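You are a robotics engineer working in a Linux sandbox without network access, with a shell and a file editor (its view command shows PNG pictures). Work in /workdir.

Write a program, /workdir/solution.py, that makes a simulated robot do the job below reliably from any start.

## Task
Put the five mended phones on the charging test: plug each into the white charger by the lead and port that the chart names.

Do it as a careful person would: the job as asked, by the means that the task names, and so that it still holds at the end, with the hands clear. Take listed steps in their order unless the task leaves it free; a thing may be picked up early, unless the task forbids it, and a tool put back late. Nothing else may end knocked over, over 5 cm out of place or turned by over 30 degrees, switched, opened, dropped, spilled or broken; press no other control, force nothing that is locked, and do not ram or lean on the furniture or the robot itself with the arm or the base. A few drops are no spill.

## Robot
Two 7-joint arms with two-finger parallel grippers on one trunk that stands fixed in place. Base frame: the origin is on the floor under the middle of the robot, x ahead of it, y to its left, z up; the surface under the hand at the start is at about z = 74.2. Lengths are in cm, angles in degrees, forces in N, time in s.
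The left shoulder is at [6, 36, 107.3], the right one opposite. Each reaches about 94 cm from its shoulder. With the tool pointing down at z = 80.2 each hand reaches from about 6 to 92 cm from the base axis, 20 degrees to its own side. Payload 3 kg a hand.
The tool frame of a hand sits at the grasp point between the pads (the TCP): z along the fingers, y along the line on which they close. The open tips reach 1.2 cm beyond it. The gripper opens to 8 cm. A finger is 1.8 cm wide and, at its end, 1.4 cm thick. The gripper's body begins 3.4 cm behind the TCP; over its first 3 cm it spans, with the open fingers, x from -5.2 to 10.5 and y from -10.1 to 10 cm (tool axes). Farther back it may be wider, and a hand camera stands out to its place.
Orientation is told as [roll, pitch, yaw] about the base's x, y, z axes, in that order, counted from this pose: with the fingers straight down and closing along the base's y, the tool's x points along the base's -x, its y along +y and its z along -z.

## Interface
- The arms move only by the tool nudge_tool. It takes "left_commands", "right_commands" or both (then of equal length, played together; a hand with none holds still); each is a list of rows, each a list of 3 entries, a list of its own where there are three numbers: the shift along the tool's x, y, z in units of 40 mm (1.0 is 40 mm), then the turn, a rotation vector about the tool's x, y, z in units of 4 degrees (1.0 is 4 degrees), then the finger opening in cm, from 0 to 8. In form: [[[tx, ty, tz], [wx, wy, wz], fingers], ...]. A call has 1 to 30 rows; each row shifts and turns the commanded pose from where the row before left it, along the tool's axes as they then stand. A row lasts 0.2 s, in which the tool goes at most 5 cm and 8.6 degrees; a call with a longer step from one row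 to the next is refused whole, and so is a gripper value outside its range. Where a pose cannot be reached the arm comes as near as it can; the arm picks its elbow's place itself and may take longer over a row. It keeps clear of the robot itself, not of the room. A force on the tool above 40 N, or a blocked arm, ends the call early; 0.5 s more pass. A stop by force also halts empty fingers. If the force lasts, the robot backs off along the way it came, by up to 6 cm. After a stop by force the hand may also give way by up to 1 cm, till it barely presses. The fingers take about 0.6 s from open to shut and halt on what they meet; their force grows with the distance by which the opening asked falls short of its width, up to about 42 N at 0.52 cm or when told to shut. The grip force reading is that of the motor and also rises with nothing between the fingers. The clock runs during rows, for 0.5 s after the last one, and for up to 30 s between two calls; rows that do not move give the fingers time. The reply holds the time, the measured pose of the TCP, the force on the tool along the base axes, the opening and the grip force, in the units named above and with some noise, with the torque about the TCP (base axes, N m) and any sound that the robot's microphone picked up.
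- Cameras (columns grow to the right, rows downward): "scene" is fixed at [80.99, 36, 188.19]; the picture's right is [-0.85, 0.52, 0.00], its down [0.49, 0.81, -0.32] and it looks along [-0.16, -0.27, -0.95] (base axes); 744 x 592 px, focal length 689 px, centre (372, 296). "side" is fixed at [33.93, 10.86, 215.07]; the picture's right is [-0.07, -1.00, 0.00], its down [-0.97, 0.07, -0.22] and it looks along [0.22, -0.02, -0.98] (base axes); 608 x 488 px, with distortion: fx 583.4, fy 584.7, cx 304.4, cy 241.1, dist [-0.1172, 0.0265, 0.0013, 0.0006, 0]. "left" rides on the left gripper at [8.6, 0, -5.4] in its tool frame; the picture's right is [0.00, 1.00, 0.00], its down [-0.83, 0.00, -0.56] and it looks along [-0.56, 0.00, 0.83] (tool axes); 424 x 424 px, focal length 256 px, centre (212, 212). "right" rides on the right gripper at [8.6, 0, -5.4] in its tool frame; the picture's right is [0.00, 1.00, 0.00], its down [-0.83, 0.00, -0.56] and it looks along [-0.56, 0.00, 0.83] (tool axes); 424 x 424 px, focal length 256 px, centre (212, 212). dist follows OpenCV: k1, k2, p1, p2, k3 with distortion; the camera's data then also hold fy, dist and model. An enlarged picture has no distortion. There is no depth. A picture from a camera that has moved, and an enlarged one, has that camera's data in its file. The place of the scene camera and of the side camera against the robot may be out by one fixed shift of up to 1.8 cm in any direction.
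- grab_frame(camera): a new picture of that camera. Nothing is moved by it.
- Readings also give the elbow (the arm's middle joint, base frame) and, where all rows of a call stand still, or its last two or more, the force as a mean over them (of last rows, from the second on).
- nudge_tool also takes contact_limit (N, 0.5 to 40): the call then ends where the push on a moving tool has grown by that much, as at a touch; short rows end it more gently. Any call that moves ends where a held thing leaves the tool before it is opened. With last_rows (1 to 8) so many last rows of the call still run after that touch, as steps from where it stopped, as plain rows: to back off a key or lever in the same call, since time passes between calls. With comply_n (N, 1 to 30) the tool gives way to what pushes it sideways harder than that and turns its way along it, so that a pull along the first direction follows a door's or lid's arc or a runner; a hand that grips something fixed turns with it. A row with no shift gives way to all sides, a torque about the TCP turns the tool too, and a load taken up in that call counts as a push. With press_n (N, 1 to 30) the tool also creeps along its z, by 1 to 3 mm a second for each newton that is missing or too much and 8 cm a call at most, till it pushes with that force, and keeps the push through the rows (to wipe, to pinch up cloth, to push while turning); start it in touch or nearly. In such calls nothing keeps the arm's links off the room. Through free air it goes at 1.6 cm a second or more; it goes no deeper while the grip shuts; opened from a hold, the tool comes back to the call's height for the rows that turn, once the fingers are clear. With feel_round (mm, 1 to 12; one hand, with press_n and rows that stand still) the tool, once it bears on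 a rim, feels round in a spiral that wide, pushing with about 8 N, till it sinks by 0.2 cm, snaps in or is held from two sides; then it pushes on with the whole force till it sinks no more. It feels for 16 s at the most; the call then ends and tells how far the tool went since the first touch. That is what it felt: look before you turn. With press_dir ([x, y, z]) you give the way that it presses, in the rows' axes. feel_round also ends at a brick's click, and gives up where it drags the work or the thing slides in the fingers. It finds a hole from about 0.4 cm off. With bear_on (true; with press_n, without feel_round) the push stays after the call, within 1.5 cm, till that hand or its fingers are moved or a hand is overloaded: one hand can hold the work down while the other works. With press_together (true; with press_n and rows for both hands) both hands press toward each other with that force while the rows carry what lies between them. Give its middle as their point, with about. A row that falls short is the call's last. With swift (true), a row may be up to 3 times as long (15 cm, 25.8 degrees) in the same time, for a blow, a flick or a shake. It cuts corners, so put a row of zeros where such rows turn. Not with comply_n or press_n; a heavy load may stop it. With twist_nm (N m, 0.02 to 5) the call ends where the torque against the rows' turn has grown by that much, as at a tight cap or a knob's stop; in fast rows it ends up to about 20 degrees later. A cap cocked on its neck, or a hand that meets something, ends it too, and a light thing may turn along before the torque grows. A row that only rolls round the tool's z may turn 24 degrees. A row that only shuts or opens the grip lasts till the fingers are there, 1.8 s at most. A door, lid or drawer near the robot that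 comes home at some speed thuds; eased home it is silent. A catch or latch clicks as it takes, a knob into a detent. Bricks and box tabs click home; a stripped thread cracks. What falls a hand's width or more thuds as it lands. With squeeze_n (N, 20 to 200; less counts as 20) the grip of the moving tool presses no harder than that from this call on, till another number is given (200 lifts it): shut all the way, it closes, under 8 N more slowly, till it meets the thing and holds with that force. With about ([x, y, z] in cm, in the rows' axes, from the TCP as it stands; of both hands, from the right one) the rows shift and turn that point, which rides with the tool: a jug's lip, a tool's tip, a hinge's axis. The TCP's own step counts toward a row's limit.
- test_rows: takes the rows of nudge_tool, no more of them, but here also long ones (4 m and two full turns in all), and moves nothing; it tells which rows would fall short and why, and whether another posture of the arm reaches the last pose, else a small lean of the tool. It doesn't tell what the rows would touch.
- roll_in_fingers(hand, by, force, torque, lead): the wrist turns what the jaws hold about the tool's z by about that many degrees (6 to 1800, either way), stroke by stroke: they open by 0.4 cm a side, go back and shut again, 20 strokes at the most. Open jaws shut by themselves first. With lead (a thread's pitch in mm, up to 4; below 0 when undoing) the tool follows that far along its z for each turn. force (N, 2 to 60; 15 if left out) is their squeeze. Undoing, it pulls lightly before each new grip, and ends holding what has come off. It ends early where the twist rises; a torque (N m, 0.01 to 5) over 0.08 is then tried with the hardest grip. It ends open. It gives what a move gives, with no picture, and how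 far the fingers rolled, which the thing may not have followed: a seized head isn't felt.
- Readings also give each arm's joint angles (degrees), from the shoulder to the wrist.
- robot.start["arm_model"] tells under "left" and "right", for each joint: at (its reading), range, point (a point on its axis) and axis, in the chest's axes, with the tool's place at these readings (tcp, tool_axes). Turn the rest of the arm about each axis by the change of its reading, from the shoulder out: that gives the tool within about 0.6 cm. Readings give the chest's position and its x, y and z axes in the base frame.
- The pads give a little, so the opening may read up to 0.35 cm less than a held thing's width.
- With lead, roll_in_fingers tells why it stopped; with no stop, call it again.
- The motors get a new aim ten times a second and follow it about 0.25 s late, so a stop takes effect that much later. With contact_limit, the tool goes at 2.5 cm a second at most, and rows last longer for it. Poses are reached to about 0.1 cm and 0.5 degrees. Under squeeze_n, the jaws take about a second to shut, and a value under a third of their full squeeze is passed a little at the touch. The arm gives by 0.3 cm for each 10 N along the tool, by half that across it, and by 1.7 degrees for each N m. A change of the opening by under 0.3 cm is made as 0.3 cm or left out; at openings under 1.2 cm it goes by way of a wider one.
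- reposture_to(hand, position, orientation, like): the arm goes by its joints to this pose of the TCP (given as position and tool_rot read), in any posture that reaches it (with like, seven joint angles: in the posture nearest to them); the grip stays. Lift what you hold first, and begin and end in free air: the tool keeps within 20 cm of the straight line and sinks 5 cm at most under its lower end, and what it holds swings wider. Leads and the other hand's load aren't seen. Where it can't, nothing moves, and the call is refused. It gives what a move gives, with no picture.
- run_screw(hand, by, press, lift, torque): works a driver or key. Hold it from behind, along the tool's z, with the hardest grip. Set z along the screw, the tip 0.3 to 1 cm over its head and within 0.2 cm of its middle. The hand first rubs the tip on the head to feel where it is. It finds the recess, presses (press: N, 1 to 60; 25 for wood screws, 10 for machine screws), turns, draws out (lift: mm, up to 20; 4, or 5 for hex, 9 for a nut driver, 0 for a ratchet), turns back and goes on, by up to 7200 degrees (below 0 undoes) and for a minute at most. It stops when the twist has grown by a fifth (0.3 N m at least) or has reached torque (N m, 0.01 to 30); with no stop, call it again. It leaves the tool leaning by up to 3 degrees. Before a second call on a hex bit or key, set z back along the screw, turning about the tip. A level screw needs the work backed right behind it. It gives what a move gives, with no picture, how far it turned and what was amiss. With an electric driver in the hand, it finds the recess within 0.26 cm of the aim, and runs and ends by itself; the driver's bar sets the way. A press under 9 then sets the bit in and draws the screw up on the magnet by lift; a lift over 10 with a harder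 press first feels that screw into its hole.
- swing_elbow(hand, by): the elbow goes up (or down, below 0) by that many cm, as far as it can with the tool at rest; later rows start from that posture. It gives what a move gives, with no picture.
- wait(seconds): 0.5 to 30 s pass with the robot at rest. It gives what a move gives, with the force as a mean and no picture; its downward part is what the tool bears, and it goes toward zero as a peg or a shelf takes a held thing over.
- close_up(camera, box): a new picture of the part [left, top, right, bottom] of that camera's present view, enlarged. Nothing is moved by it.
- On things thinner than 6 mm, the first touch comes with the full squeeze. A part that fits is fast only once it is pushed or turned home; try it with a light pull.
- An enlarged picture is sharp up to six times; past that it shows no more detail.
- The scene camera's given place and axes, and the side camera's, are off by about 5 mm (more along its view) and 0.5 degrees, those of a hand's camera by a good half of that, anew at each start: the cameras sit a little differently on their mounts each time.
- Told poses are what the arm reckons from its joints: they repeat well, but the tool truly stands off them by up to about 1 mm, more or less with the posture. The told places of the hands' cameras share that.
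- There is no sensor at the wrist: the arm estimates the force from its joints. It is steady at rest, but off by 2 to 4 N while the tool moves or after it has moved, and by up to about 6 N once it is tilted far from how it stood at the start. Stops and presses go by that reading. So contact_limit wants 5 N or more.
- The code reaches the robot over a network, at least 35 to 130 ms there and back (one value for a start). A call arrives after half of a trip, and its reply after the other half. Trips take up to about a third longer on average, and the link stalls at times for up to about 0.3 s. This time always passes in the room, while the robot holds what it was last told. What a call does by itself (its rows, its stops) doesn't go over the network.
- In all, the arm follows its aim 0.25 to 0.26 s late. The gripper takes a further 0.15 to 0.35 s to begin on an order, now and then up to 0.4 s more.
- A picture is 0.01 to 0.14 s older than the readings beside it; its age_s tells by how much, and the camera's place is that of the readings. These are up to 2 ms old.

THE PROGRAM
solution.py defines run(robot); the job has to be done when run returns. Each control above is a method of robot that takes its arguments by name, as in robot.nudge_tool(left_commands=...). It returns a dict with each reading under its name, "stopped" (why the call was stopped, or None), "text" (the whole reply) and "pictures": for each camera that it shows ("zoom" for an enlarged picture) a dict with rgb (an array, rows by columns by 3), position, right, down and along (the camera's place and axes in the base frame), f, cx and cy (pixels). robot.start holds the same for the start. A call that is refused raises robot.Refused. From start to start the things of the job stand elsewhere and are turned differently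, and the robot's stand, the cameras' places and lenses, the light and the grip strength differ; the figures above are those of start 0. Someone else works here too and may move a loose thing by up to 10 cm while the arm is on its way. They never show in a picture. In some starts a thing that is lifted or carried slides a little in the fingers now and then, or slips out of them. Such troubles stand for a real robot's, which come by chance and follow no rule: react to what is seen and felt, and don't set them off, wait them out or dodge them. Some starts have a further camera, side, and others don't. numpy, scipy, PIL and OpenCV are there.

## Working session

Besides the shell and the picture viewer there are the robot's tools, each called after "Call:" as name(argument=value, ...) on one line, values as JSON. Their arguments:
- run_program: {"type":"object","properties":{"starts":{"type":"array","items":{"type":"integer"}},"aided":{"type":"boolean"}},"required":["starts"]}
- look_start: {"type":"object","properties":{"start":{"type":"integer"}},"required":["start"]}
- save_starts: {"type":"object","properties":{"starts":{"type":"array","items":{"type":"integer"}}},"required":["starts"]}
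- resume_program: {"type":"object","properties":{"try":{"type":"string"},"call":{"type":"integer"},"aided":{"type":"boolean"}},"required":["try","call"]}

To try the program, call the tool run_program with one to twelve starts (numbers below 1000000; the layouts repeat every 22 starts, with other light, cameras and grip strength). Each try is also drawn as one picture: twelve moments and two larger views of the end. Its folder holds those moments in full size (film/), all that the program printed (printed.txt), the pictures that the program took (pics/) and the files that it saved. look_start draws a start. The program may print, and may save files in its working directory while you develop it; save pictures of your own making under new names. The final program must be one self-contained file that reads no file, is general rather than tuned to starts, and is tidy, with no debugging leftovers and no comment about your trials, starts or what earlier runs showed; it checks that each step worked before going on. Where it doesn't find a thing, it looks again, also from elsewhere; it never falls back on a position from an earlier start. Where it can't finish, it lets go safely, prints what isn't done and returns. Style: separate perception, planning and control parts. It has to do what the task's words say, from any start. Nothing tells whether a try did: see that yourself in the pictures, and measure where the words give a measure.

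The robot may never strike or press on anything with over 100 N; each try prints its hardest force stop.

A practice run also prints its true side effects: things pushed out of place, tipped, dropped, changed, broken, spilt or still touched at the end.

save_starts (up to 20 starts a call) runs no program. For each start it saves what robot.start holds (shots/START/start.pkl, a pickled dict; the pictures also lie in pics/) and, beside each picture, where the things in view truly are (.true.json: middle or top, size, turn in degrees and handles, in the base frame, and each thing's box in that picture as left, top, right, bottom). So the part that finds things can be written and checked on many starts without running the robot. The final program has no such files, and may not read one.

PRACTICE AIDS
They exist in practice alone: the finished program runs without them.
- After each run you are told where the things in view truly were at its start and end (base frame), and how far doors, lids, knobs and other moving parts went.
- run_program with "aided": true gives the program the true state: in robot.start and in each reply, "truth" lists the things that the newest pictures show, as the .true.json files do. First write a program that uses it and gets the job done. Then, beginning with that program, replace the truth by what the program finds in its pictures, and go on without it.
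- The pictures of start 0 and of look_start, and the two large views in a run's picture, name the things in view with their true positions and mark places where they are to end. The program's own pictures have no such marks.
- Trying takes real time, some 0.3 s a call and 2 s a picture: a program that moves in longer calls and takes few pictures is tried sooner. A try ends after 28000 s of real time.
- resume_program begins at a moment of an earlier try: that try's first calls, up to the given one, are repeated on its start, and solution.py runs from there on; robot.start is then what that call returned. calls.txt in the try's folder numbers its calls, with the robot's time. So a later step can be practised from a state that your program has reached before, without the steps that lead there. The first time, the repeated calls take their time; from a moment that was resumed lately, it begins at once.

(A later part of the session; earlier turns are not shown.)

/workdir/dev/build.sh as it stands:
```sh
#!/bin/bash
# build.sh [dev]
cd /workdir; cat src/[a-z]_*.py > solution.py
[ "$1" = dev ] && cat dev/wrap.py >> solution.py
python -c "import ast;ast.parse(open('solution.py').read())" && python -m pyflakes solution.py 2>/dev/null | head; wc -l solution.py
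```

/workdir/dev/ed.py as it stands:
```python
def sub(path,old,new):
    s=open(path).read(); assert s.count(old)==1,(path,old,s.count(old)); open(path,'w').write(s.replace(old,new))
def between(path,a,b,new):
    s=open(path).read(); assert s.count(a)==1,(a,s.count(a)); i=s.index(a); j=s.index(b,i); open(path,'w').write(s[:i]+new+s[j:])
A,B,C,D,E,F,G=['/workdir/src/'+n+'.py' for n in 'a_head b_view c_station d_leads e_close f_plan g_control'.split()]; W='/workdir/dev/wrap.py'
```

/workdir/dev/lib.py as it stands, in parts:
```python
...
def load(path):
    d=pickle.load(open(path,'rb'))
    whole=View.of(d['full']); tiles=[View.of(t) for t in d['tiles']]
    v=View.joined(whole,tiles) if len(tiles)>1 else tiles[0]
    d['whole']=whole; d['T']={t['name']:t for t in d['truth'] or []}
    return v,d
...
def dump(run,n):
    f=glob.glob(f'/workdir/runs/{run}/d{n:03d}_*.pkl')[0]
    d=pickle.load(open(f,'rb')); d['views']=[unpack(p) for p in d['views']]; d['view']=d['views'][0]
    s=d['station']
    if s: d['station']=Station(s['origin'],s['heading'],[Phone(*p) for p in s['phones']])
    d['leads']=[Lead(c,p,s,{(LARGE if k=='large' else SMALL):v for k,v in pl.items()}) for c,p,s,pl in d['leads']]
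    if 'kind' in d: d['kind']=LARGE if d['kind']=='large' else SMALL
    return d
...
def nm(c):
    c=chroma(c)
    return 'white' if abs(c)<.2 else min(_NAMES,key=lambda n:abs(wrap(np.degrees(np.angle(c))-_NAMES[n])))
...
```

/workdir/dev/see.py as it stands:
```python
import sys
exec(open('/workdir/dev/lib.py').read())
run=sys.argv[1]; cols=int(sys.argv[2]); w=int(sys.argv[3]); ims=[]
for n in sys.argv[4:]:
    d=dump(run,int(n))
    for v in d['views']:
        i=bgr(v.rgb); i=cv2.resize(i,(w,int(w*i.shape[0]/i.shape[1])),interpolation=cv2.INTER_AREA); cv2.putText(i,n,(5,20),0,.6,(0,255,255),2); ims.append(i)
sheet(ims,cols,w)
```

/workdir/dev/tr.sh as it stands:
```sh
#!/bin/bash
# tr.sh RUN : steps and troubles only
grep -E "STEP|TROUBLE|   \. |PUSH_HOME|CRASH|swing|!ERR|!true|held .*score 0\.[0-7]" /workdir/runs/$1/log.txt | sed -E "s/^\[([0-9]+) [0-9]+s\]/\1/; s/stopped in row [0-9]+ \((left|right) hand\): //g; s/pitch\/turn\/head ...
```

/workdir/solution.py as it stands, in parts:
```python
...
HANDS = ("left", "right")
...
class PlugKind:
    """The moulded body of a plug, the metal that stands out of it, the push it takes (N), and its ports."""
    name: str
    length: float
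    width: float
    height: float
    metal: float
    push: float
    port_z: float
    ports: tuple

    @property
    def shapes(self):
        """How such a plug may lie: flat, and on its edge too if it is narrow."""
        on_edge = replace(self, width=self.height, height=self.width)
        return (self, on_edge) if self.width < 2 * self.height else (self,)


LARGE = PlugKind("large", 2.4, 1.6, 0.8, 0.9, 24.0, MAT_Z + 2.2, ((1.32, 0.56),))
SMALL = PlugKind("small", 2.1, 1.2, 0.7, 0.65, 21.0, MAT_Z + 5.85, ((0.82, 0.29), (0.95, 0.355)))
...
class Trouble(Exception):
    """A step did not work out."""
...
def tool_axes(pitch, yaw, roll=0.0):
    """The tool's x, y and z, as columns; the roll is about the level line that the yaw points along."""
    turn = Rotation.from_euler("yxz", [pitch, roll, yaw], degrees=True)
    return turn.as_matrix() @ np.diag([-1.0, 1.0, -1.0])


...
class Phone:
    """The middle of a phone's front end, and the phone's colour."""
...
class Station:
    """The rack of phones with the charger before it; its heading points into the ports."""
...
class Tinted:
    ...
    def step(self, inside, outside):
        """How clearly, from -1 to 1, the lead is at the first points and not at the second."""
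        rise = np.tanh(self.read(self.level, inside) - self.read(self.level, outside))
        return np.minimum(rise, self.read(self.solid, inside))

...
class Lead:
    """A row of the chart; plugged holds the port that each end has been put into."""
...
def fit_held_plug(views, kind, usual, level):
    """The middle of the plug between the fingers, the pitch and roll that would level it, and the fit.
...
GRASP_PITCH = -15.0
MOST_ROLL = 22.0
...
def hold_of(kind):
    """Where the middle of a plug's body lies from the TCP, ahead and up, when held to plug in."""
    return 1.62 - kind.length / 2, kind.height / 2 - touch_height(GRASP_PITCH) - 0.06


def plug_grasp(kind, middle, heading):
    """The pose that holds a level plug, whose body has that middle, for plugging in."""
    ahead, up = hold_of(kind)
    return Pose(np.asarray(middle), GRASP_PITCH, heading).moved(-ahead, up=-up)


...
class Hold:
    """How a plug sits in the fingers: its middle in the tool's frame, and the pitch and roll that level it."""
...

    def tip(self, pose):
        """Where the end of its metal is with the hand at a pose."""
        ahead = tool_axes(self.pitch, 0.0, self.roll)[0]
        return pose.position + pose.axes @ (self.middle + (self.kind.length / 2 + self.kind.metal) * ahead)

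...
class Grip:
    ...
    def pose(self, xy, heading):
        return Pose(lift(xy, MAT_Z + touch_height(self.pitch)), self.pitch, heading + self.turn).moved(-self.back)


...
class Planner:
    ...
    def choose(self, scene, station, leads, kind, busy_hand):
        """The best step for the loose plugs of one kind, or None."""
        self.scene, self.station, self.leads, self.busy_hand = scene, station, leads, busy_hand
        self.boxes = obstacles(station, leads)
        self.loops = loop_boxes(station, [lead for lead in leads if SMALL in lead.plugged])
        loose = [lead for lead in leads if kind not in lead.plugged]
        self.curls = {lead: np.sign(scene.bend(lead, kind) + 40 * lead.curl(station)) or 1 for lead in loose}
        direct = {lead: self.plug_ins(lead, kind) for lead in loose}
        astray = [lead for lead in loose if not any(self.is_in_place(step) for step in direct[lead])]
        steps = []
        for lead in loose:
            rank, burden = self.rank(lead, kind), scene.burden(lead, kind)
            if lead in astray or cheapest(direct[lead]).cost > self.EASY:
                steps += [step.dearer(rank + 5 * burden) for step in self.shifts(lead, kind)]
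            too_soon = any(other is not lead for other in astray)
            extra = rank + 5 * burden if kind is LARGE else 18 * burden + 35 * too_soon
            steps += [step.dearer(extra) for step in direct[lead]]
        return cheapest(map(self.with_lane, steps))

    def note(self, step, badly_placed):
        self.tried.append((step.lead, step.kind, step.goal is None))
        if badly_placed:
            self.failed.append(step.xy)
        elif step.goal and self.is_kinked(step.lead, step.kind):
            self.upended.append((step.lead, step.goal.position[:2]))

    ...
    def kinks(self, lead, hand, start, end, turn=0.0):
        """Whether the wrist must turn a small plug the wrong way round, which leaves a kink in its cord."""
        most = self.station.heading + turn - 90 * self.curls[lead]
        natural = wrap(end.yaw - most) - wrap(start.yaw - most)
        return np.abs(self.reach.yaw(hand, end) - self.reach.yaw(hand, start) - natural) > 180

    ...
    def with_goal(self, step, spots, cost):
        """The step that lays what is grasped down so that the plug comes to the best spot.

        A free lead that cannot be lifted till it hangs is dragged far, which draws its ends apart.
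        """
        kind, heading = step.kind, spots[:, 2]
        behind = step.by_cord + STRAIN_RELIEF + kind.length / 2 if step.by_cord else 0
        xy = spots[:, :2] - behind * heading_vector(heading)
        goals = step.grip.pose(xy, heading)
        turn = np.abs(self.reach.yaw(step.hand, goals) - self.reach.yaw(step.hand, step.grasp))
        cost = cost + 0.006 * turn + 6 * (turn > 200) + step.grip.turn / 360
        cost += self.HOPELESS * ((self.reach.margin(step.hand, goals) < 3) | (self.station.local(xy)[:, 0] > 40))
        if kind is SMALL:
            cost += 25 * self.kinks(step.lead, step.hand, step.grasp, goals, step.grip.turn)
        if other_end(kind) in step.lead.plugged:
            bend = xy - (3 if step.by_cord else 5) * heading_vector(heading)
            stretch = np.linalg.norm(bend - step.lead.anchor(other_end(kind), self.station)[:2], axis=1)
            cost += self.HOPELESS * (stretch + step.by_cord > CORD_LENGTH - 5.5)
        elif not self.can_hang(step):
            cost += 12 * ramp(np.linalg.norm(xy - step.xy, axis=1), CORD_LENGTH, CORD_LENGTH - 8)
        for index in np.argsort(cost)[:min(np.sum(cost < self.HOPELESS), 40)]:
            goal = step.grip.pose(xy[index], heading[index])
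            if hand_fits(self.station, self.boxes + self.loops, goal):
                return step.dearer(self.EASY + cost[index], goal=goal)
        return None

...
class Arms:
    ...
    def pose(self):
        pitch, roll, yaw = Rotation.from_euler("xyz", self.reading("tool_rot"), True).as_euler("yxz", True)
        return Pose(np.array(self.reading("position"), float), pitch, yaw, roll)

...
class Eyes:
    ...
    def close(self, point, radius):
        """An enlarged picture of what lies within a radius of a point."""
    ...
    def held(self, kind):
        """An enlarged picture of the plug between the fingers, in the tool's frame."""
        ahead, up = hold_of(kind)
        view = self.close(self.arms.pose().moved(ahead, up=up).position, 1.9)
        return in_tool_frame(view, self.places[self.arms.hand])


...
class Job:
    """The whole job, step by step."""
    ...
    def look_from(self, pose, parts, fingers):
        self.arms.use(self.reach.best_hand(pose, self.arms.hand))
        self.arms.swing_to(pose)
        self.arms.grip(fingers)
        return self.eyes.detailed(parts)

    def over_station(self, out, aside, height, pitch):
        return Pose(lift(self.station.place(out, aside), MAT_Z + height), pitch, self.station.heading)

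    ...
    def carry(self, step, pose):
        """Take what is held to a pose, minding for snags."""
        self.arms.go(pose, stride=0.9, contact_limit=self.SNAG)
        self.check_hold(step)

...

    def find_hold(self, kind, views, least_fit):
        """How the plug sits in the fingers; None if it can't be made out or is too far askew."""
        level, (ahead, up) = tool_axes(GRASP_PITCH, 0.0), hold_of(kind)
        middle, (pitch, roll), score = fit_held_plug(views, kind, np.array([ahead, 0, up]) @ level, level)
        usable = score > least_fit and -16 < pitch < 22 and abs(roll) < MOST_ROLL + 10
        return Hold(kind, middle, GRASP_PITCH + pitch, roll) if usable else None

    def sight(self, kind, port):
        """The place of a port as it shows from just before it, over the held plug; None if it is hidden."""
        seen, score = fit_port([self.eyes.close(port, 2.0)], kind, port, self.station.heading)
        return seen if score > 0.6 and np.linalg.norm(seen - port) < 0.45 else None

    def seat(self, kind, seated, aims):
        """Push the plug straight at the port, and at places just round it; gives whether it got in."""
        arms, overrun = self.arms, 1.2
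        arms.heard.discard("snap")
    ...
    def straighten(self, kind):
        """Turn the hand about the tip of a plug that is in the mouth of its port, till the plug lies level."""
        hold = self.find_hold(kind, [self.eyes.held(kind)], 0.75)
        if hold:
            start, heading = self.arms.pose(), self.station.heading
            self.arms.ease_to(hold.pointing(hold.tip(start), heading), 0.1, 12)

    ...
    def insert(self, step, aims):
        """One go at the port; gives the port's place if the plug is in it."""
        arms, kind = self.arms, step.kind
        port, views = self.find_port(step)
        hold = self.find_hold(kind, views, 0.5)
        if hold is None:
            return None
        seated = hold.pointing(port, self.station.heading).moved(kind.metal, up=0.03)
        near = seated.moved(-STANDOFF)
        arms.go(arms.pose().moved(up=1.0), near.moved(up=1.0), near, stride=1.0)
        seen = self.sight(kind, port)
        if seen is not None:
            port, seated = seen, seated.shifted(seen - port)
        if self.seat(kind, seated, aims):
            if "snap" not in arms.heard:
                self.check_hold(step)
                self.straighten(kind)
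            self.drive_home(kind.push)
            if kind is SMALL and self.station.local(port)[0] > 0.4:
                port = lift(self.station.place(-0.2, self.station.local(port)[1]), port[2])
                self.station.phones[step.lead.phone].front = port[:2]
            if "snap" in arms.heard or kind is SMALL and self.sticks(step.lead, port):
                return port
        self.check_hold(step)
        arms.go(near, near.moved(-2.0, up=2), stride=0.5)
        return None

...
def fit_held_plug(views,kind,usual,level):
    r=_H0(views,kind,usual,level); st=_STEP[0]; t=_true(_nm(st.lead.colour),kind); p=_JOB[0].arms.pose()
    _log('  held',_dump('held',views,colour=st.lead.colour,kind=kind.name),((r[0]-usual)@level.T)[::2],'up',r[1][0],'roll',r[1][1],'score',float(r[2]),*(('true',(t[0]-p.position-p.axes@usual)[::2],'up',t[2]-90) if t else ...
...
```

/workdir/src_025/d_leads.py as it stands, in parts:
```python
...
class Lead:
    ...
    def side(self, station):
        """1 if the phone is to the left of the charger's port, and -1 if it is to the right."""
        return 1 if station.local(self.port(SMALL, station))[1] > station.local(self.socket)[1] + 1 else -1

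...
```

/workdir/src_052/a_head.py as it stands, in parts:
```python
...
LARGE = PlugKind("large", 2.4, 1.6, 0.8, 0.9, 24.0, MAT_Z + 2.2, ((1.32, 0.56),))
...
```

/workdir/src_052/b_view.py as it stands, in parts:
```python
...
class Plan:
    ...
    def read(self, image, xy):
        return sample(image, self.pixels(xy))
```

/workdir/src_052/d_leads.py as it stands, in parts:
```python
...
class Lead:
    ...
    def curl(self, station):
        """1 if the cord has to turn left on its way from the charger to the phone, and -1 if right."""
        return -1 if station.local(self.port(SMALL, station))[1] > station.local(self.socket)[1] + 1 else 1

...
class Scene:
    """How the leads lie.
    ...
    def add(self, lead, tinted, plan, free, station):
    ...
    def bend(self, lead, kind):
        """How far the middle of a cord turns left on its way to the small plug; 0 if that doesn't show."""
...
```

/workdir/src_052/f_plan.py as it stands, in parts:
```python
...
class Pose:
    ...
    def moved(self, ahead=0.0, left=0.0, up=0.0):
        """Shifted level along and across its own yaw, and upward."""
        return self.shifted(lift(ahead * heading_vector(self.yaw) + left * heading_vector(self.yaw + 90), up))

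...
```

View /workdir/v/t.png

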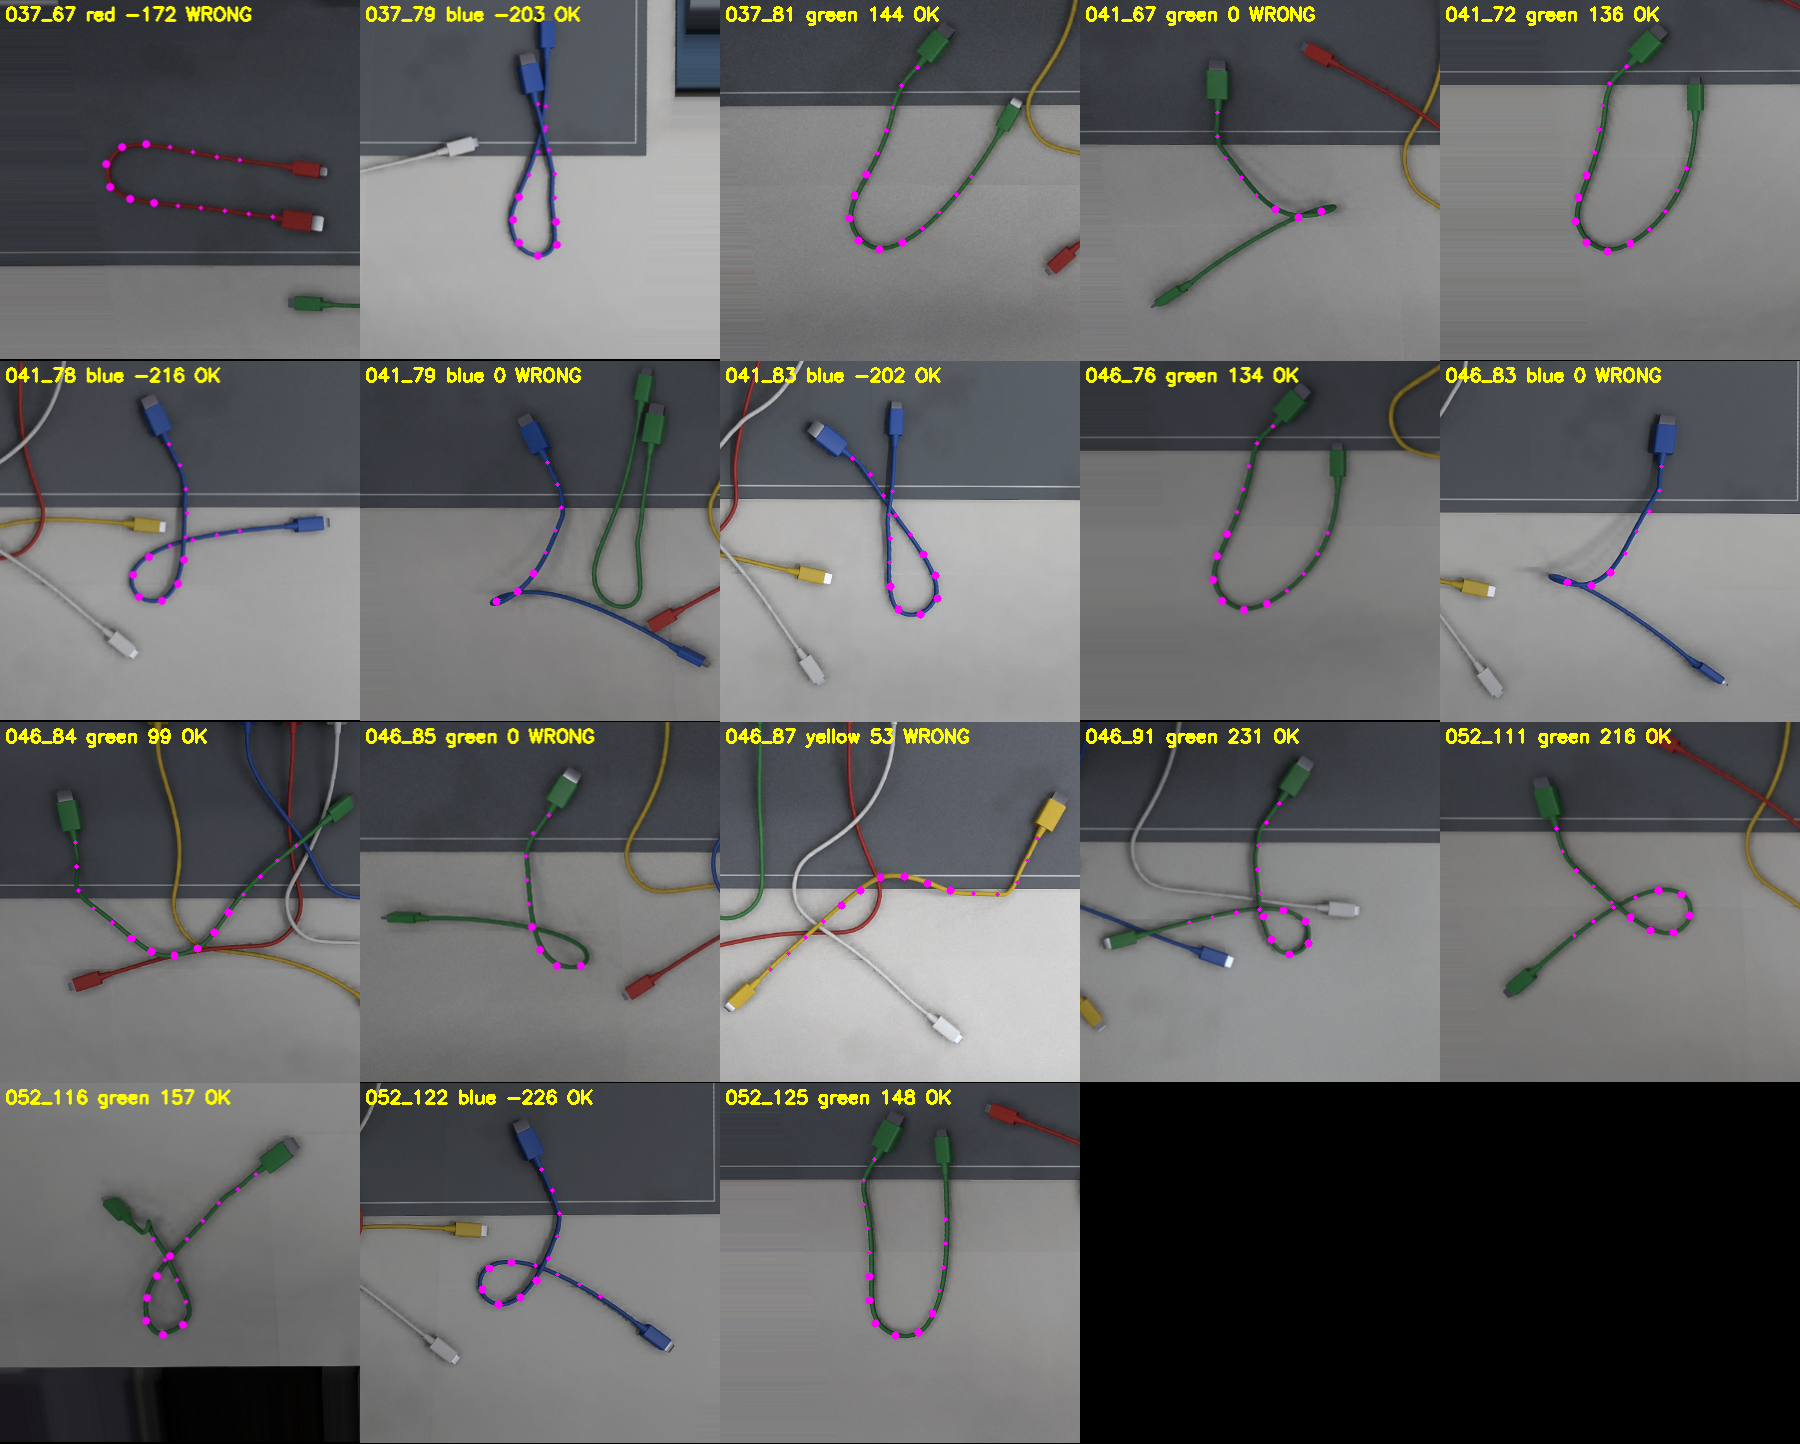

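```bash
cd /workdir; for r in runs/046_* runs/052_*; do awk -v r=${r#runs/} '/STEP/{s=$4" "$5" "$6} /held/{match($0,/roll [-0-9.]+/); ro=substr($0,RSTART+5,RLENGTH-5)+0; match($0,/up [-0-9.]+/); up=substr($0,RSTART+3,RLENGTH-3)+0; match($0,/score [-0-9.]+/); sc=substr($0,RSTART+6,RLENGTH-6); if(ro>12||ro<-12||up>15||up<-9||sc<0.6) {printf "\n%s %s %s roll %s up %s sc %s",r,$4,s,ro,up,sc; f=1} else f=0} /  seat/{if(f) printf " -> %s",$4; f=0}' $r/log.txt; done; echo
cat > dev/r4.py <<'E'
exec(open('/workdir/dev/lib.py').read())
import re
from collections import Counter
C=Counter()
for f in sorted(glob.glob('/workdir/runs/052*/log.txt')):
    run=f.split('/')[-2]; L=open(f).read().split('\n'); moved=set(); o=[]
    for l in L:
        m=re.search(r'SCENE d(\d+)',l)
        if m: n=int(m[1])
        m=re.search(r'STEP (\w+) large \w+ cost \S+ cord (\S+) at .* goal (\S+)',l)
        if m:
            c=m[1]; d=dump(run,n); lead=next(l for l in d['leads'] if nm(l.colour)==c); sc=Scene(d['view'],d['station'],[lead])
            o.append(f"{c[0]}{'*'*(c in moved)}{'c'*(m[2]!='0.0')}{'>'*(m[3]!='None')}{sc.bend(lead,LARGE)*lead.curl(d['station']):.0f}"); moved.add(c)
    print(run,' '.join(o))
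E
OMP_NUM_THREADS=1 python dev/r4.py
```

```text
046_start85 d051 green small left roll 14 up -5 sc 0.97 -> True
052_start114 d046 STICKS False  roll 0 up 23.5 sc 0.96
052_start114 d049 STICKS False  roll 0 up 23 sc 0.96
052_start116 d023 green large left roll -13 up -1.5 sc 0.96 -> True
052_start116 d052 green small left roll 32 up 0.5 sc 0.9
052_start116 d054 green small left roll 32 up 1 sc 0.89
052_start116 d056 green small left roll 31 up 0.5 sc 0.85 -> True
052_start119 d062 yellow small left roll 2 up 15.5 sc 0.98
052_start125 d030 green large left roll -24 up -2 sc 0.94 -> False
052_start125 d033 green large left roll -26 up -4 sc 0.94 -> False
052_start125 d036 green large left roll -29 up -4.5 sc 0.91 -> False
052_start126 d011 white large left roll 1 up -2 sc 0.31
052_start126 d013 white large left roll 1 up -1 sc 0.37
052_start126 d015 white large left roll 0 up -2.5 sc 0.4
052_start126 d029 white large left roll -1 up -15.5 sc 0.45
052_start126 d031 white large left roll 0 up -1 sc 0.41
052_start126 d033 white large left roll 2 up -0.5 sc 0.29
052_start126 d046 white large left roll -28 up -15.5 sc 0.66 -> False
052_start126 d049 white large left roll -31 up -15.5 sc 0.67 -> False
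052_start126 d052 white large left roll -33 up -14.5 sc 0.63
052_start126 d056 white large left roll -28 up -14 sc 0.61 -> True
052_start126 d058 white large left roll -25 up -14 sc 0.82
052_start126 d060 white large left roll -28 up -14.5 sc 0.62 -> True
052_start126 d062 white large left roll -25 up -14 sc 0.82
052_start126 d064 white large left roll -26 up -14.5 sc 0.66 -> True
052_start126 d066 white large left roll -26 up -14 sc 0.83
052_start111 y171 b171 w166 r170 gc>165 g*-216
052_start112 y>168 y*114 r174 g171 b176 wc>171 w*141
052_start114 y101 b170 w167 r171 g175
052_start116 y>169 y*100 r170 w169 gc>171 g*-0 bc>175 b*c>-139 b*198 g*c>-0 g*c>-0 g*c>-0 g*c>163 g*-157
052_start117 y156 r171 w173 b171 gc>171 g*143
052_start118 y>75 y*31 r167 b170 w175 gc>166 g*115
052_start119 y169 w168 r171 b166 gc>167 g*132
052_start122 y>167 y*115 r172 w167 gc>170 g*139 bc>166 b*-226
052_start125 y>167 y*111 w171 r170 b167 gc>168 g*-0 g*-148
052_start126 y173 w>194 w*0 r171 b170 w*165 g>166 g*114 w*c>165 w*153 w*173 w*c>170 w*c>4 w*c>4 w*c>-4 w*-4 w*118 w*100
052_start131 r168 w161 g171 yc>-171 y*124 bc>172 b*136
052_start87 r172 w157 g-0 yc>176 y*122 bc>171 b*141
```

```bash
cd /workdir; W=200 dev/tr.sh 052_start126 0 760 | head -70; grep -E "aim|grip " runs/052_start126/log.txt | head -24
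```

```text
39   swing True left [63,20,104] 0 [24,1,-11,135,-44,10,54] off 9 strain 0 room 22.1 [] 
57 STEP yLl cost 5.8 at [19.9,11] pth -15 0 60  way [([30,-7],67),([25,6],37)]
98 STEP wLr cost 16.1 at [12.6,-4.4] pth 0 0 97 goal ([17,-6],0) way [([36,-18],83),([34,-4],38)]
133 STEP wLl cost 8.3 at [17.3,-6.1] pth -15 0 12  way [([34,-4],25),([22,2],-5)]
152   held d011 [-0,-0.0] up -2 roll 1 score 0.3 true [-0.0,0.0] up -10
159   held d013 [-0.0,-0.0] up -1 roll 1 score 0.3 true [-0.0,0.0] up -10
166   held d015 [0,0] up -2.5 roll 0 score 0.4 true [-0.0,0.0] up -10
166 TROUBLE the plug does not go in
192 STEP rLl cost 19.9 at [28.2,10.7] pth -15 0 -79  way [([21,15],-101),([24,2],-61)]
232 STEP bLl cost 21.6 at [10.2,-15.3] pth -15 0 58  way [([31,9],14),([18,13],-21)]
273 STEP wLl cost 28.4 at [17.1,-5.8] pth -15 0 -5  way [([34,-4],25),([22,2],-5)]
292   held d029 [0.0,0.3] up -15.5 roll -1 score 0.4 true [-0.0,0.1] up -14
299   held d031 [0.1,0.5] up -1 roll 0 score 0.4 true [-0.0,0.2] up -14
306   held d033 [0.1,0.5] up -0.5 roll 2 score 0.2 true [-0.0,0.1] up -14
306 TROUBLE the plug does not go in
332 STEP gLl cost 30.4 at [11.6,14.8] pth 0 0 -107 goal ([14,-15],0) way [([36,-10],-62),([30,-22],-17)]
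364 STEP gLl cost 19.4 at [13.9,-15.0] pth -15 0 5  way [([26,21],-84),([25,7],-49)]
405 STEP wLr cost 33.3 cord 2 at [20.8,-4.1] pth 0 0 -33 goal ([18.2,-10.5],0) way [([37,-15],75),([33,-2],20)]
440 SCENE d043 gS(23,19,81) rS(19,18,78) yS(30,-10,-110) wL(17,-11,5|0.8) !ERR 0 12 wS(37,-17,-112|0.8) bS(37,5,-165)
440 STEP wLl cost 17.8 at [17.3,-10.8] pth -15 0 5  way [([34,-4],25),([22,2],-5)]
459   held d046 [-0.2,0.5] up -15.5 roll -28 score 0.6 true [-0.2,0.3] up -14
484   held d049 [-0.2,0.5] up -15.5 roll -31 score 0.6 true [-0.3,0.4] up -14
509   held d052 [-0.2,0.5] up -14.5 roll -33 score 0.6 true [-0.3,0.4] up -13
509 TROUBLE the plug does not go in
535 STEP wLl cost 32.5 at [17.2,-10.5] pth -15 0 -31  way [([34,-4],25),([22,2],-5)]
554   held d056 [0,0.4] up -14 roll -28 score 0.6 true [-0.2,0.3] up -13
569   held d060 [-0.1,0.4] up -14.5 roll -28 score 0.6 true [-0.2,0.3] up -13
585   held d064 [-0.2,0.5] up -14.5 roll -26 score 0.6 true [-0.2,0.3] up -13
597 TROUBLE the plug does not go in
623 STEP wLl cost 41.8 cord 10 at [16.0,0.6] pth 0 0 -112 goal ([27.7,-27],0) 
651 SCENE d069 gS(23,19,82) rS(19,18,80) yS(30,-10,-110) wL(23,12,-98|0.5) !ERR 36.7 25 wS(18,-25,61) !ERR 28.2 26 bS(37,5,-164)
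651 STEP wLl cost 69.5 cord 9 at [21.1,23.2] pth -15 0 -91 goal ([27,-10.5],0) 
653 TROUBLE the lead is not where it was seen
666 SCENE d071 gS(23,19,82) rS(19,18,80) yS(30,-10,-110) wL(-) !true [ 17.3 -24.3] z75 t89 wS(18,-25,58) !ERR 28.2 29 bS(37,5,-165)
678 SCENE d072 gS(23,19,83) rS(19,18,79) yS(30,-10,-111) wL(23,12,-107|0.5) !ERR 36.2 16 wS(23,3,88|0.5) !ERR 51 1 bS(37,5,-165)
678 STEP wLl cost 78.1 cord 17 at [21.2,30.6] pth -15 0 -90 goal ([35,-12],0) 
684 TROUBLE the fingers do not hold the lead properly: 0 cm
701 SCENE d074 gS(23,19,83) rS(19,18,80) yS(30,-10,-110) wL(23,12,-99|0.5) !ERR 36.7 24 wS(18,-25,61) !ERR 28.1 26 bS(37,5,-164)
701 STEP wLl cost 78.3 cord 13 at [21.1,27.1] pth -15 0 -90 goal ([31,-10.5],0) 
707 TROUBLE the fingers do not hold the lead properly: 0 cm
724 SCENE d076 gS(23,19,82) rS(19,18,79) yS(30,-10,-110) wL(23,12,-97|0.5) !ERR 36.6 26 wS(18,-25,62) !ERR 28.1 25 bS(37,5,-165)
724 STEP wLl cost 82.9 at [23.1,12.3] pth -15 0 -97  way [([34,-4],25),([22,2],-5)]
730 TROUBLE the fingers do not hold the lead properly: 0.2 cm
747 SCENE d078 gS(23,19,87) rS(19,18,80) yS(30,-10,-110) wL(-) !true [ 17.3 -24.3] z75 t89 wS(18,-25,61) !ERR 28.1 26 bS(37,5,-165)
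759 SCENE d079 gS(23,19,87) rS(19,18,80) yS(30,-10,-111) wL(-) !true [ 17.3 -24.3] z75 t89 wS(23,12,-96|0.6) !ERR 58.7 3 bS(37,5,-165)
[60 54s]   aim d002 err [-0.06, -0.03] 0 z 74.6 tilt 90
[64 62s]   grip 1.52 28.7
[102 157s]   aim d007 err [0.14, -0.0] -1 z 74.6 tilt 90
[106 165s]   grip 1.52 27.7
[135 247s]   aim d009 err [0.05, -0.05] -1 z 74.7 tilt 80
[139 255s]   grip 1.52 28.1
[194 416s]   aim d017 err [-0.07, 0.02] 0 z 74.4 tilt 90
[198 424s]   grip 1.52 28.6
[234 509s]   aim d022 err [-0.03, -0.03] 0 z 74.6 tilt 90
[238 517s]   grip 1.52 27.4
[275 613s]   aim d027 err [0.03, -0.04] 0 z 74.8 tilt 76
[279 620s]   grip 1.52 27.8
[334 782s]   aim d035 err [-0.12, 0.02] -1 z 74.6 tilt 90
[338 790s]   grip 1.52 27.8
[366 870s]   aim d037 err [0.01, -0.03] 0 z 74.7 tilt 84
[370 878s]   grip 1.52 27.8
[409 979s]   aim d042
[413 986s]   grip 0.2 28.2
[442 1064s]   aim d044 err [0.17, 0.03] 9 z 75.0 tilt 76
[446 1073s]   grip 1.56 27.9
[537 1319s]   aim d054 err [0.22, 0.13] 8 z 75.0 tilt 76
[541 1327s]   grip 1.6 28.1
[625 1561s]   aim d068
[629 1569s]   grip 0.24 27.9
```

```bash
cd /workdir; OMP_NUM_THREADS=1 python dev/see.py 052_start126 4 400 5 6 7 8 9 11 13
```

```text
(no output)
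```

View /workdir/v/t.png

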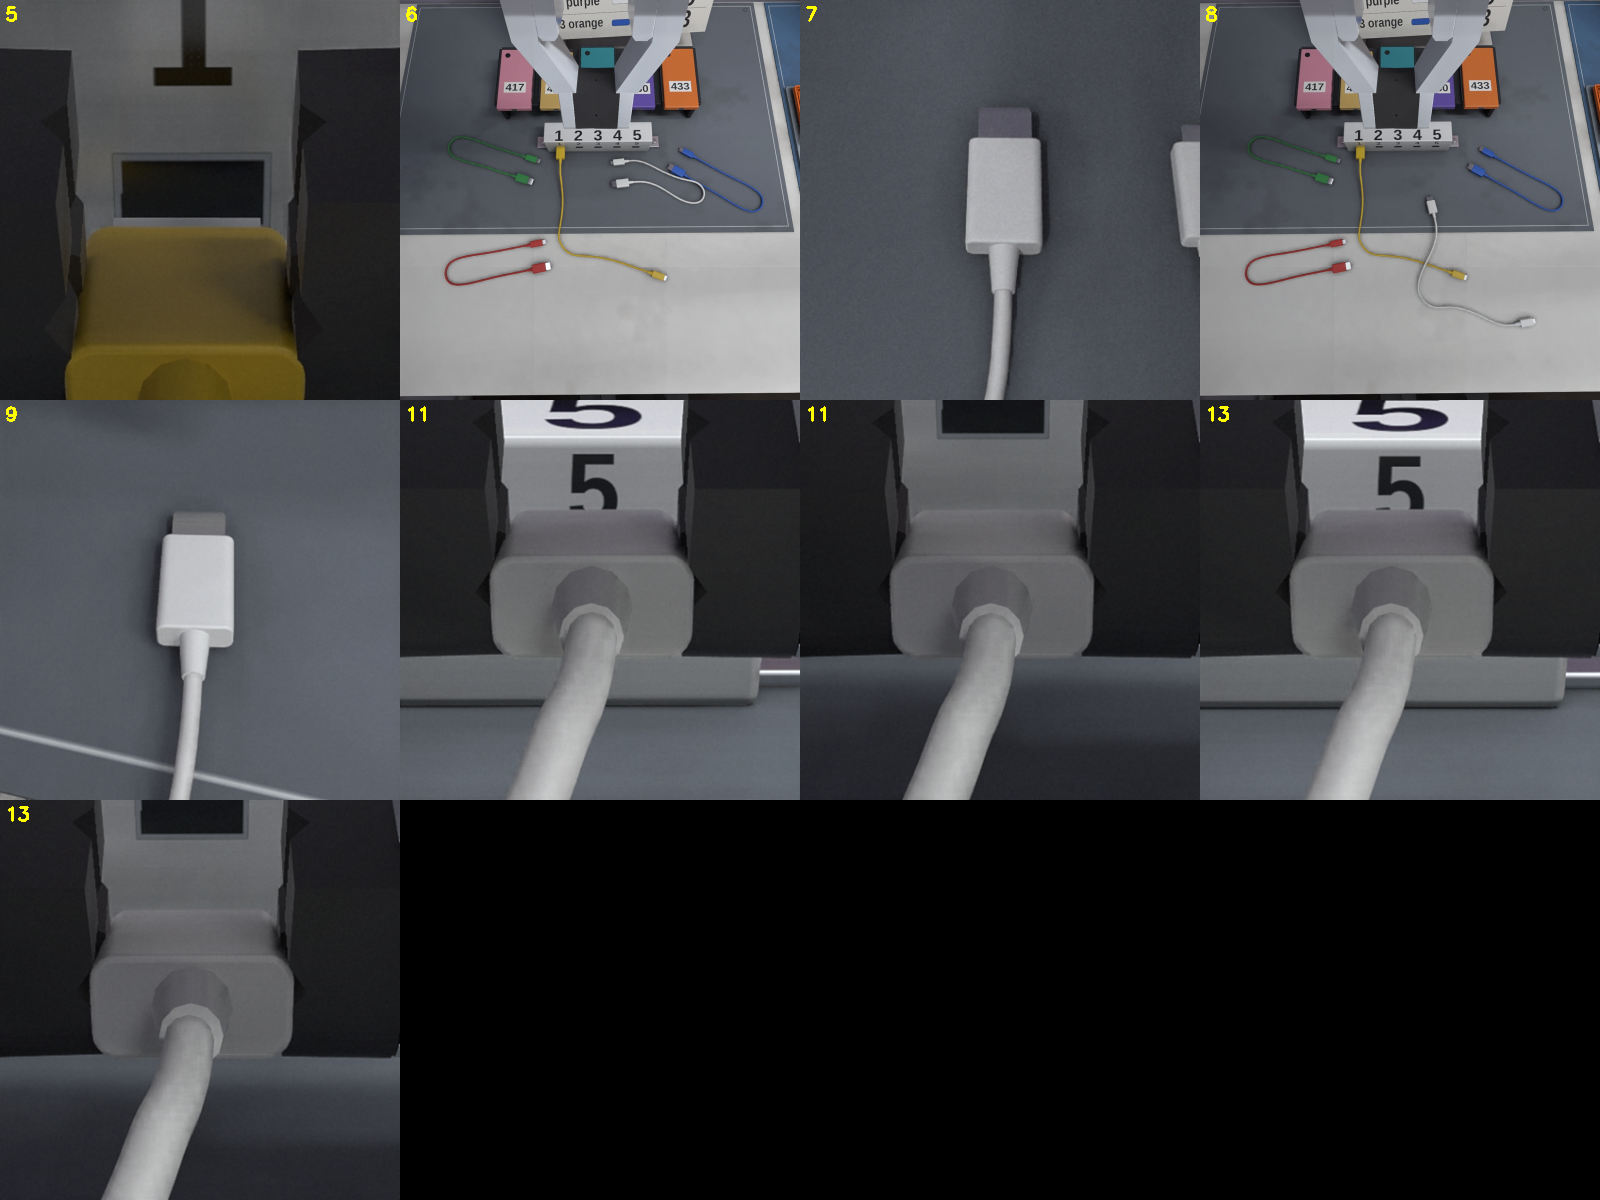

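```bash
cd /workdir; cat > /tmp/e1.py <<'E'
exec(open('/workdir/dev/ed.py').read())
sub(F,"self.curls = {lead: np.sign(scene.bend(lead, kind) + 40 * lead.curl(station)) or 1 for lead in loose}",
      "self.curls = {lead: self.curl(lead, kind) for lead in loose}")
sub(F,'''    def note(self, step, badly_placed):''','''    def curl(self, lead, kind):
        """The way that a cord bends by itself, 1 for left and -1 for right.

        Laid against that way, it twists and tips its small plug up. So a free lead that does
        not show its bend plainly gets 0: it is laid straight, and finds its own side.
        """
        bend = self.scene.bend(lead, kind)
        if lead.plugged:
            return np.sign(bend + 40 * lead.curl(self.station)) or 1
        return np.sign(bend) * (abs(bend) > 80)

    def note(self, step, badly_placed):''')
sub(F,"cost += 25 * self.kinks(step.lead,","cost += self.HOPELESS * self.kinks(step.lead,")
sub(F,'''    def tip(self, pose):
        """Where the end of its metal is''','''    @property
    def is_askew(self):
        """Whether the hand cannot turn far enough at a port to make up for it."""
        return not -18 < self.pitch - GRASP_PITCH < 28 or abs(self.roll) > MOST_ROLL + 2

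    def tip(self, pose):
        """Where the end of its metal is''')
sub(F,'''def plug_grasp(kind, middle, heading):''','''def usual_middle(kind):
    """The same place in the tool's frame."""
    ahead, up = hold_of(kind)
    return np.array([ahead, 0, up]) @ tool_axes(GRASP_PITCH, 0.0)


def plug_grasp(kind, middle, heading):''')
sub(G,'''        ahead, up = hold_of(kind)
        view = self.close(self.arms.pose().moved(ahead, up=up).position, 1.9)
''','''        pose = self.arms.pose()
        view = self.close(pose.position + pose.axes @ usual_middle(kind), 1.9)
''')
between(G,'    def find_hold(self','    def sight(self','''    def find_hold(self, kind, views, least_fit):
        """How the plug sits in the fingers; None if that can't be made out."""
        middle, (pitch, roll), score = fit_held_plug(views, kind, usual_middle(kind), tool_axes(GRASP_PITCH, 0.0))
        return Hold(kind, middle, GRASP_PITCH + pitch, roll) if score > least_fit else None

    def views_over_mat(self, step):
        """Pictures of the held plug with the hand tipped down, so that other things are behind it."""
        stage, views = self.arms.pose(), []
        for back, pitch in ((2, 12.0), (4, 16.0)):
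            self.carry(step, replace(stage.moved(-back, up=3), pitch=pitch))
            views.append(self.eyes.held(step.kind))
        self.carry(step, stage)
        return views

''')
sub(G,'''        if hold:
            start,''','''        if hold and not hold.is_askew:
            start,''')
sub(G,'''        hold = self.find_hold(kind, views, 0.5)
        if hold is None:
            return None
''','''        hold = self.find_hold(kind, views, 0.6) or self.find_hold(kind, self.views_over_mat(step), 0.5)
        if hold is None or hold.is_askew:
            raise Trouble("the plug does not sit well in the fingers")
''')
E
python /tmp/e1.py
cat > dev/mkres.py <<'E'
# mkres.py rounds RUN:n ... : append a resume hack to solution.py (after build.sh dev)
import sys,glob,pickle,base64,numpy as np
blobs=[]
s=pickle.load(open(sorted(glob.glob('/workdir/shots/*/start.pkl'))[0],'rb'))
for a in sys.argv[2:]:
    run,n=a.split(':'); d=pickle.load(open(glob.glob(f'/workdir/runs/{run}/d{int(n):03d}_*.pkl')[0],'rb'))
    blobs.append(dict(station=d['station'],leads=d['leads'],hand=d['hand'],t=d['state']['t'])); print(run,'call',d['call'],'t',d['state']['t'])
open('/workdir/solution.py','a').write(f'''
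import base64 as _b64
_RSS,_MODEL=_pk.loads(_b64.b64decode({base64.b64encode(pickle.dumps((blobs,s['arm_model'])))!r}))
_run1=run
def run(robot):
    st=dict(robot.wait(seconds=.5)); st['arm_model']=_MODEL; st['pictures']={{h:robot.grab_frame(camera=h)['pictures'][h] for h in HANDS}}
    _RS=min(_RSS,key=lambda b:abs(b['t']-st['t'])); print('resumed',st['t'],_RS['t'])
    class R:
        start=st; Refused=robot.Refused
        def __getattr__(s,n): return getattr(robot,n)
    s=_RS['station']
    Job.find_phones=lambda j: Station(s['origin'],s['heading'],[Phone(*p) for p in s['phones']])
    Job.read_orders=lambda j: [Lead(c,p,s,{{(LARGE if k=='large' else SMALL):v for k,v in pl.items()}}) for c,p,s,pl in _RS['leads']]
    j0=Job.__init__
    def ji(j,r): j0(j,r); j.arms.hand=_RS['hand']
    Job.__init__=ji; Job.ROUNDS={sys.argv[1]}
    w0=Job.work
    def w(j):
        r=w0(j); Scene(j.look_from(j.over_station(19.5,0,37,22),3,0.0),j.station,j.leads); return r
    Job.work=w
    _run1(R())
''')
E
dev/build.sh dev; python dev/mkres.py 1 052_start116:20 046_start85:25 046_start83:22 041_start67:26 046_start87:31 052_start126:8
OMP_NUM_THREADS=1 python dev/t6.py 052_start116:20 046_start85:25 046_start83:22 041_start67:26 046_start87:31 052_start126:8 | grep -v '^   '
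```

```text
2269 solution.py
052_start116 call 233 t 522.2
046_start85 call 273 t 634.3
046_start83 call 255 t 574.8
041_start67 call 278 t 579.6
046_start87 call 370 t 660.7
052_start126 call 133 t 233.1
052_start116:20 5.4s 0.1s -> green l c22.2 cord0.0 p-15 t0 IN
046_start85:25 6.1s 0.0s -> green l c24.6 cord0.0 p-15 t0 IN
046_start83:22 6.2s 0.5s -> blue l c19.0 cord0.0 p-15 t0 IN
041_start67:26 6.1s 0.0s -> green l c21.5 cord0.0 p-15 t0 IN
046_start87:31 6.5s 0.3s -> yellow r c9.8 cord0.0 p-15 t0 IN
052_start126:8 7.2s 0.2s -> white l c8.7 cord0.0 p-15 t0 IN
```

View /workdir/v/t.png

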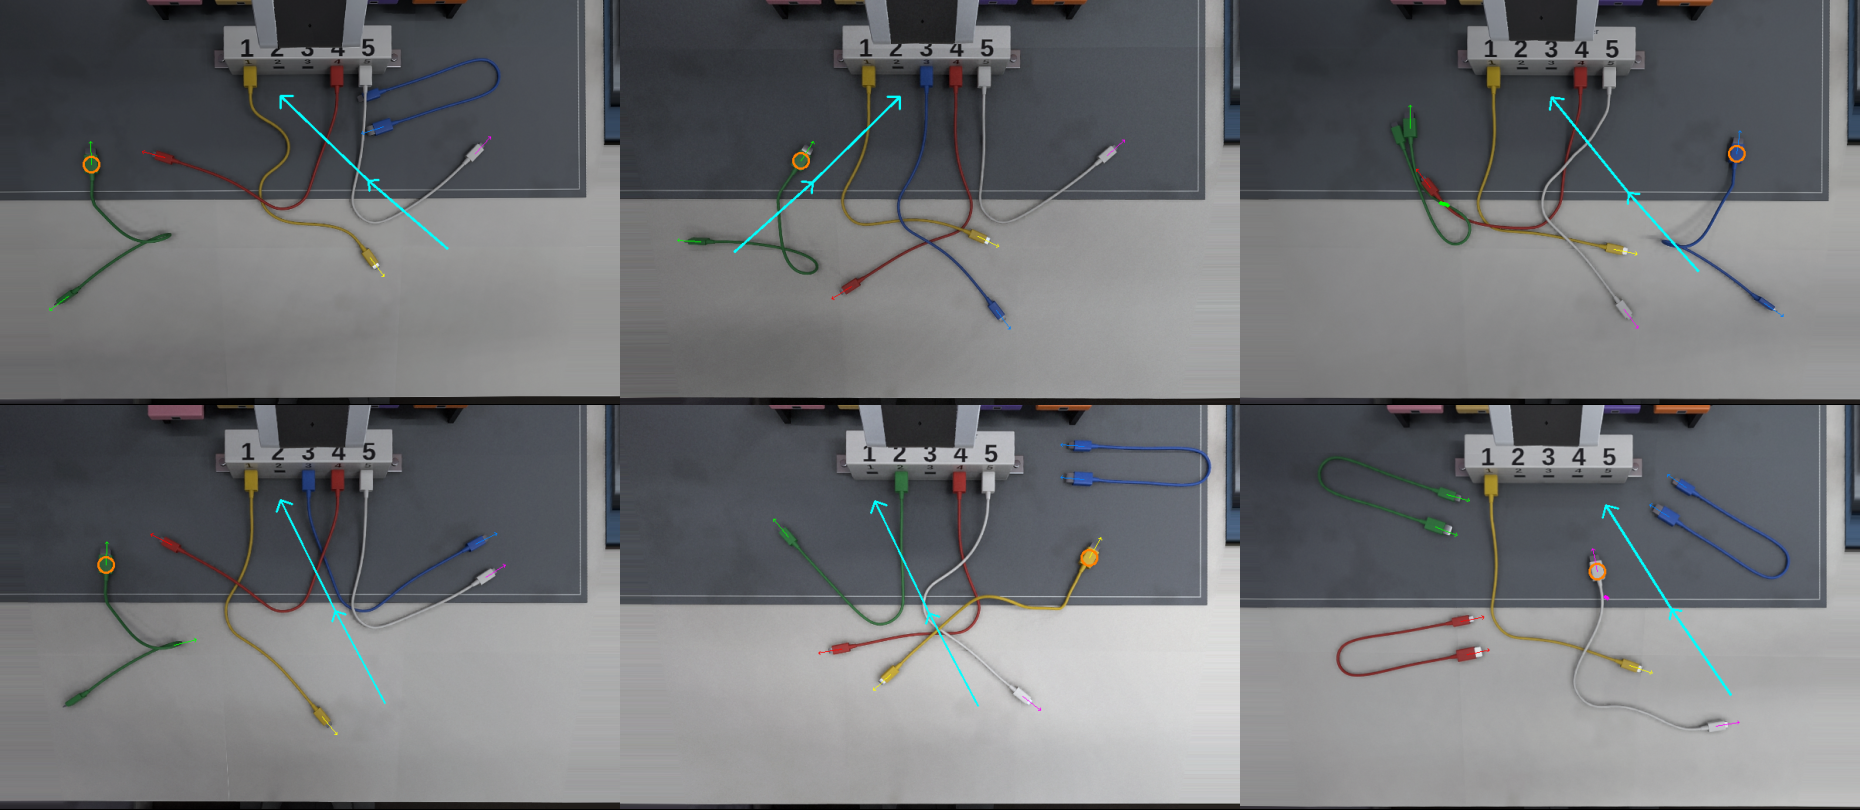

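Call:
resume_program(try="052_start116", call=233, aided=true)

```text
start 116: the program ran to its end; ended at 658 s after 68 calls; force stops 0; side effects: none; picture: runs/053_start116/film.png
truly, at the start (base frame, cm): green lead middle [78.2, 34.2, 74.4]; large green plug middle [74.0, 24.6, 74.6], turned 169.0 degrees; oval green plug middle [78.4, 23.8, 74.5], turned 169.0 degrees; red lead middle [69.9, 26.6, 74.4]; large red plug middle [63.1, 18.7, 74.6], turned 152.0 degrees; small red plug middle [67.0, 16.7, 74.5], turned 152.0 degrees; yellow lead middle [63.8, -4.4, 74.5]; large yellow plug middle [59.2, 4.5, 74.6], turned -6.0 degrees; oval yellow plug middle [63.5, 4.0, 74.5], turned -6.0 degrees; white lead middle [58.0, -20.3, 74.3]; large white plug middle [58.5, -9.9, 74.5], turned -15.0 degrees; small white plug middle [62.7, -11.1, 74.5], turned -15.0 degrees; blue lead middle [73.6, -14.3, 74.4]; large blue plug middle [68.3, -5.2, 74.6], turned 18.0 degrees; oval blue plug middle [72.5, -3.9, 74.5], turned 18.0 degrees; mended phone middle [87.5, -11.2, 80.0], turned -90.0 degrees
truly, at the end (base frame, cm): green lead middle [59.5, 6.0, 76.0]; large green plug middle [74.8, 7.6, 76.4], turned 90.0 degrees; oval green plug middle [48.7, 15.1, 74.4], turned 32.0 degrees; red lead middle [62.9, 8.0, 74.8]; large red plug middle [74.7, 0.4, 76.4], turned -90.0 degrees; small red plug middle [64.7, 22.9, 74.5], turned -18.0 degrees; yellow lead middle [61.2, 6.4, 74.6]; large yellow plug middle [74.7, 11.2, 76.4], turned -90.0 degrees; oval yellow plug middle [51.2, -4.2, 74.3], turned 125.0 degrees; white lead middle [61.8, -6.3, 74.7]; large white plug middle [74.8, -3.2, 76.4], turned -90.0 degrees; small white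 plug middle [65.2, -17.8, 74.5], turned -134.0 degrees; blue lead middle [73.6, -14.3, 74.4]; large blue plug middle [68.3, -5.2, 74.6], turned 18.0 degrees; oval blue plug middle [72.5, -3.9, 74.5], turned 18.0 degrees
resumed 524.5 522.2
Not done: the large plug of the lead for phone 5 from the left.
Not done: the small plug of the lead for phone 1 from the left.
Not done: the small plug of the lead for phone 2 from the left.
Not done: the small plug of the lead for phone 3 from the left.
Not done: the small plug of the lead for phone 4 from the left.
Not done: the small plug of the lead for phone 5 from the left.
```

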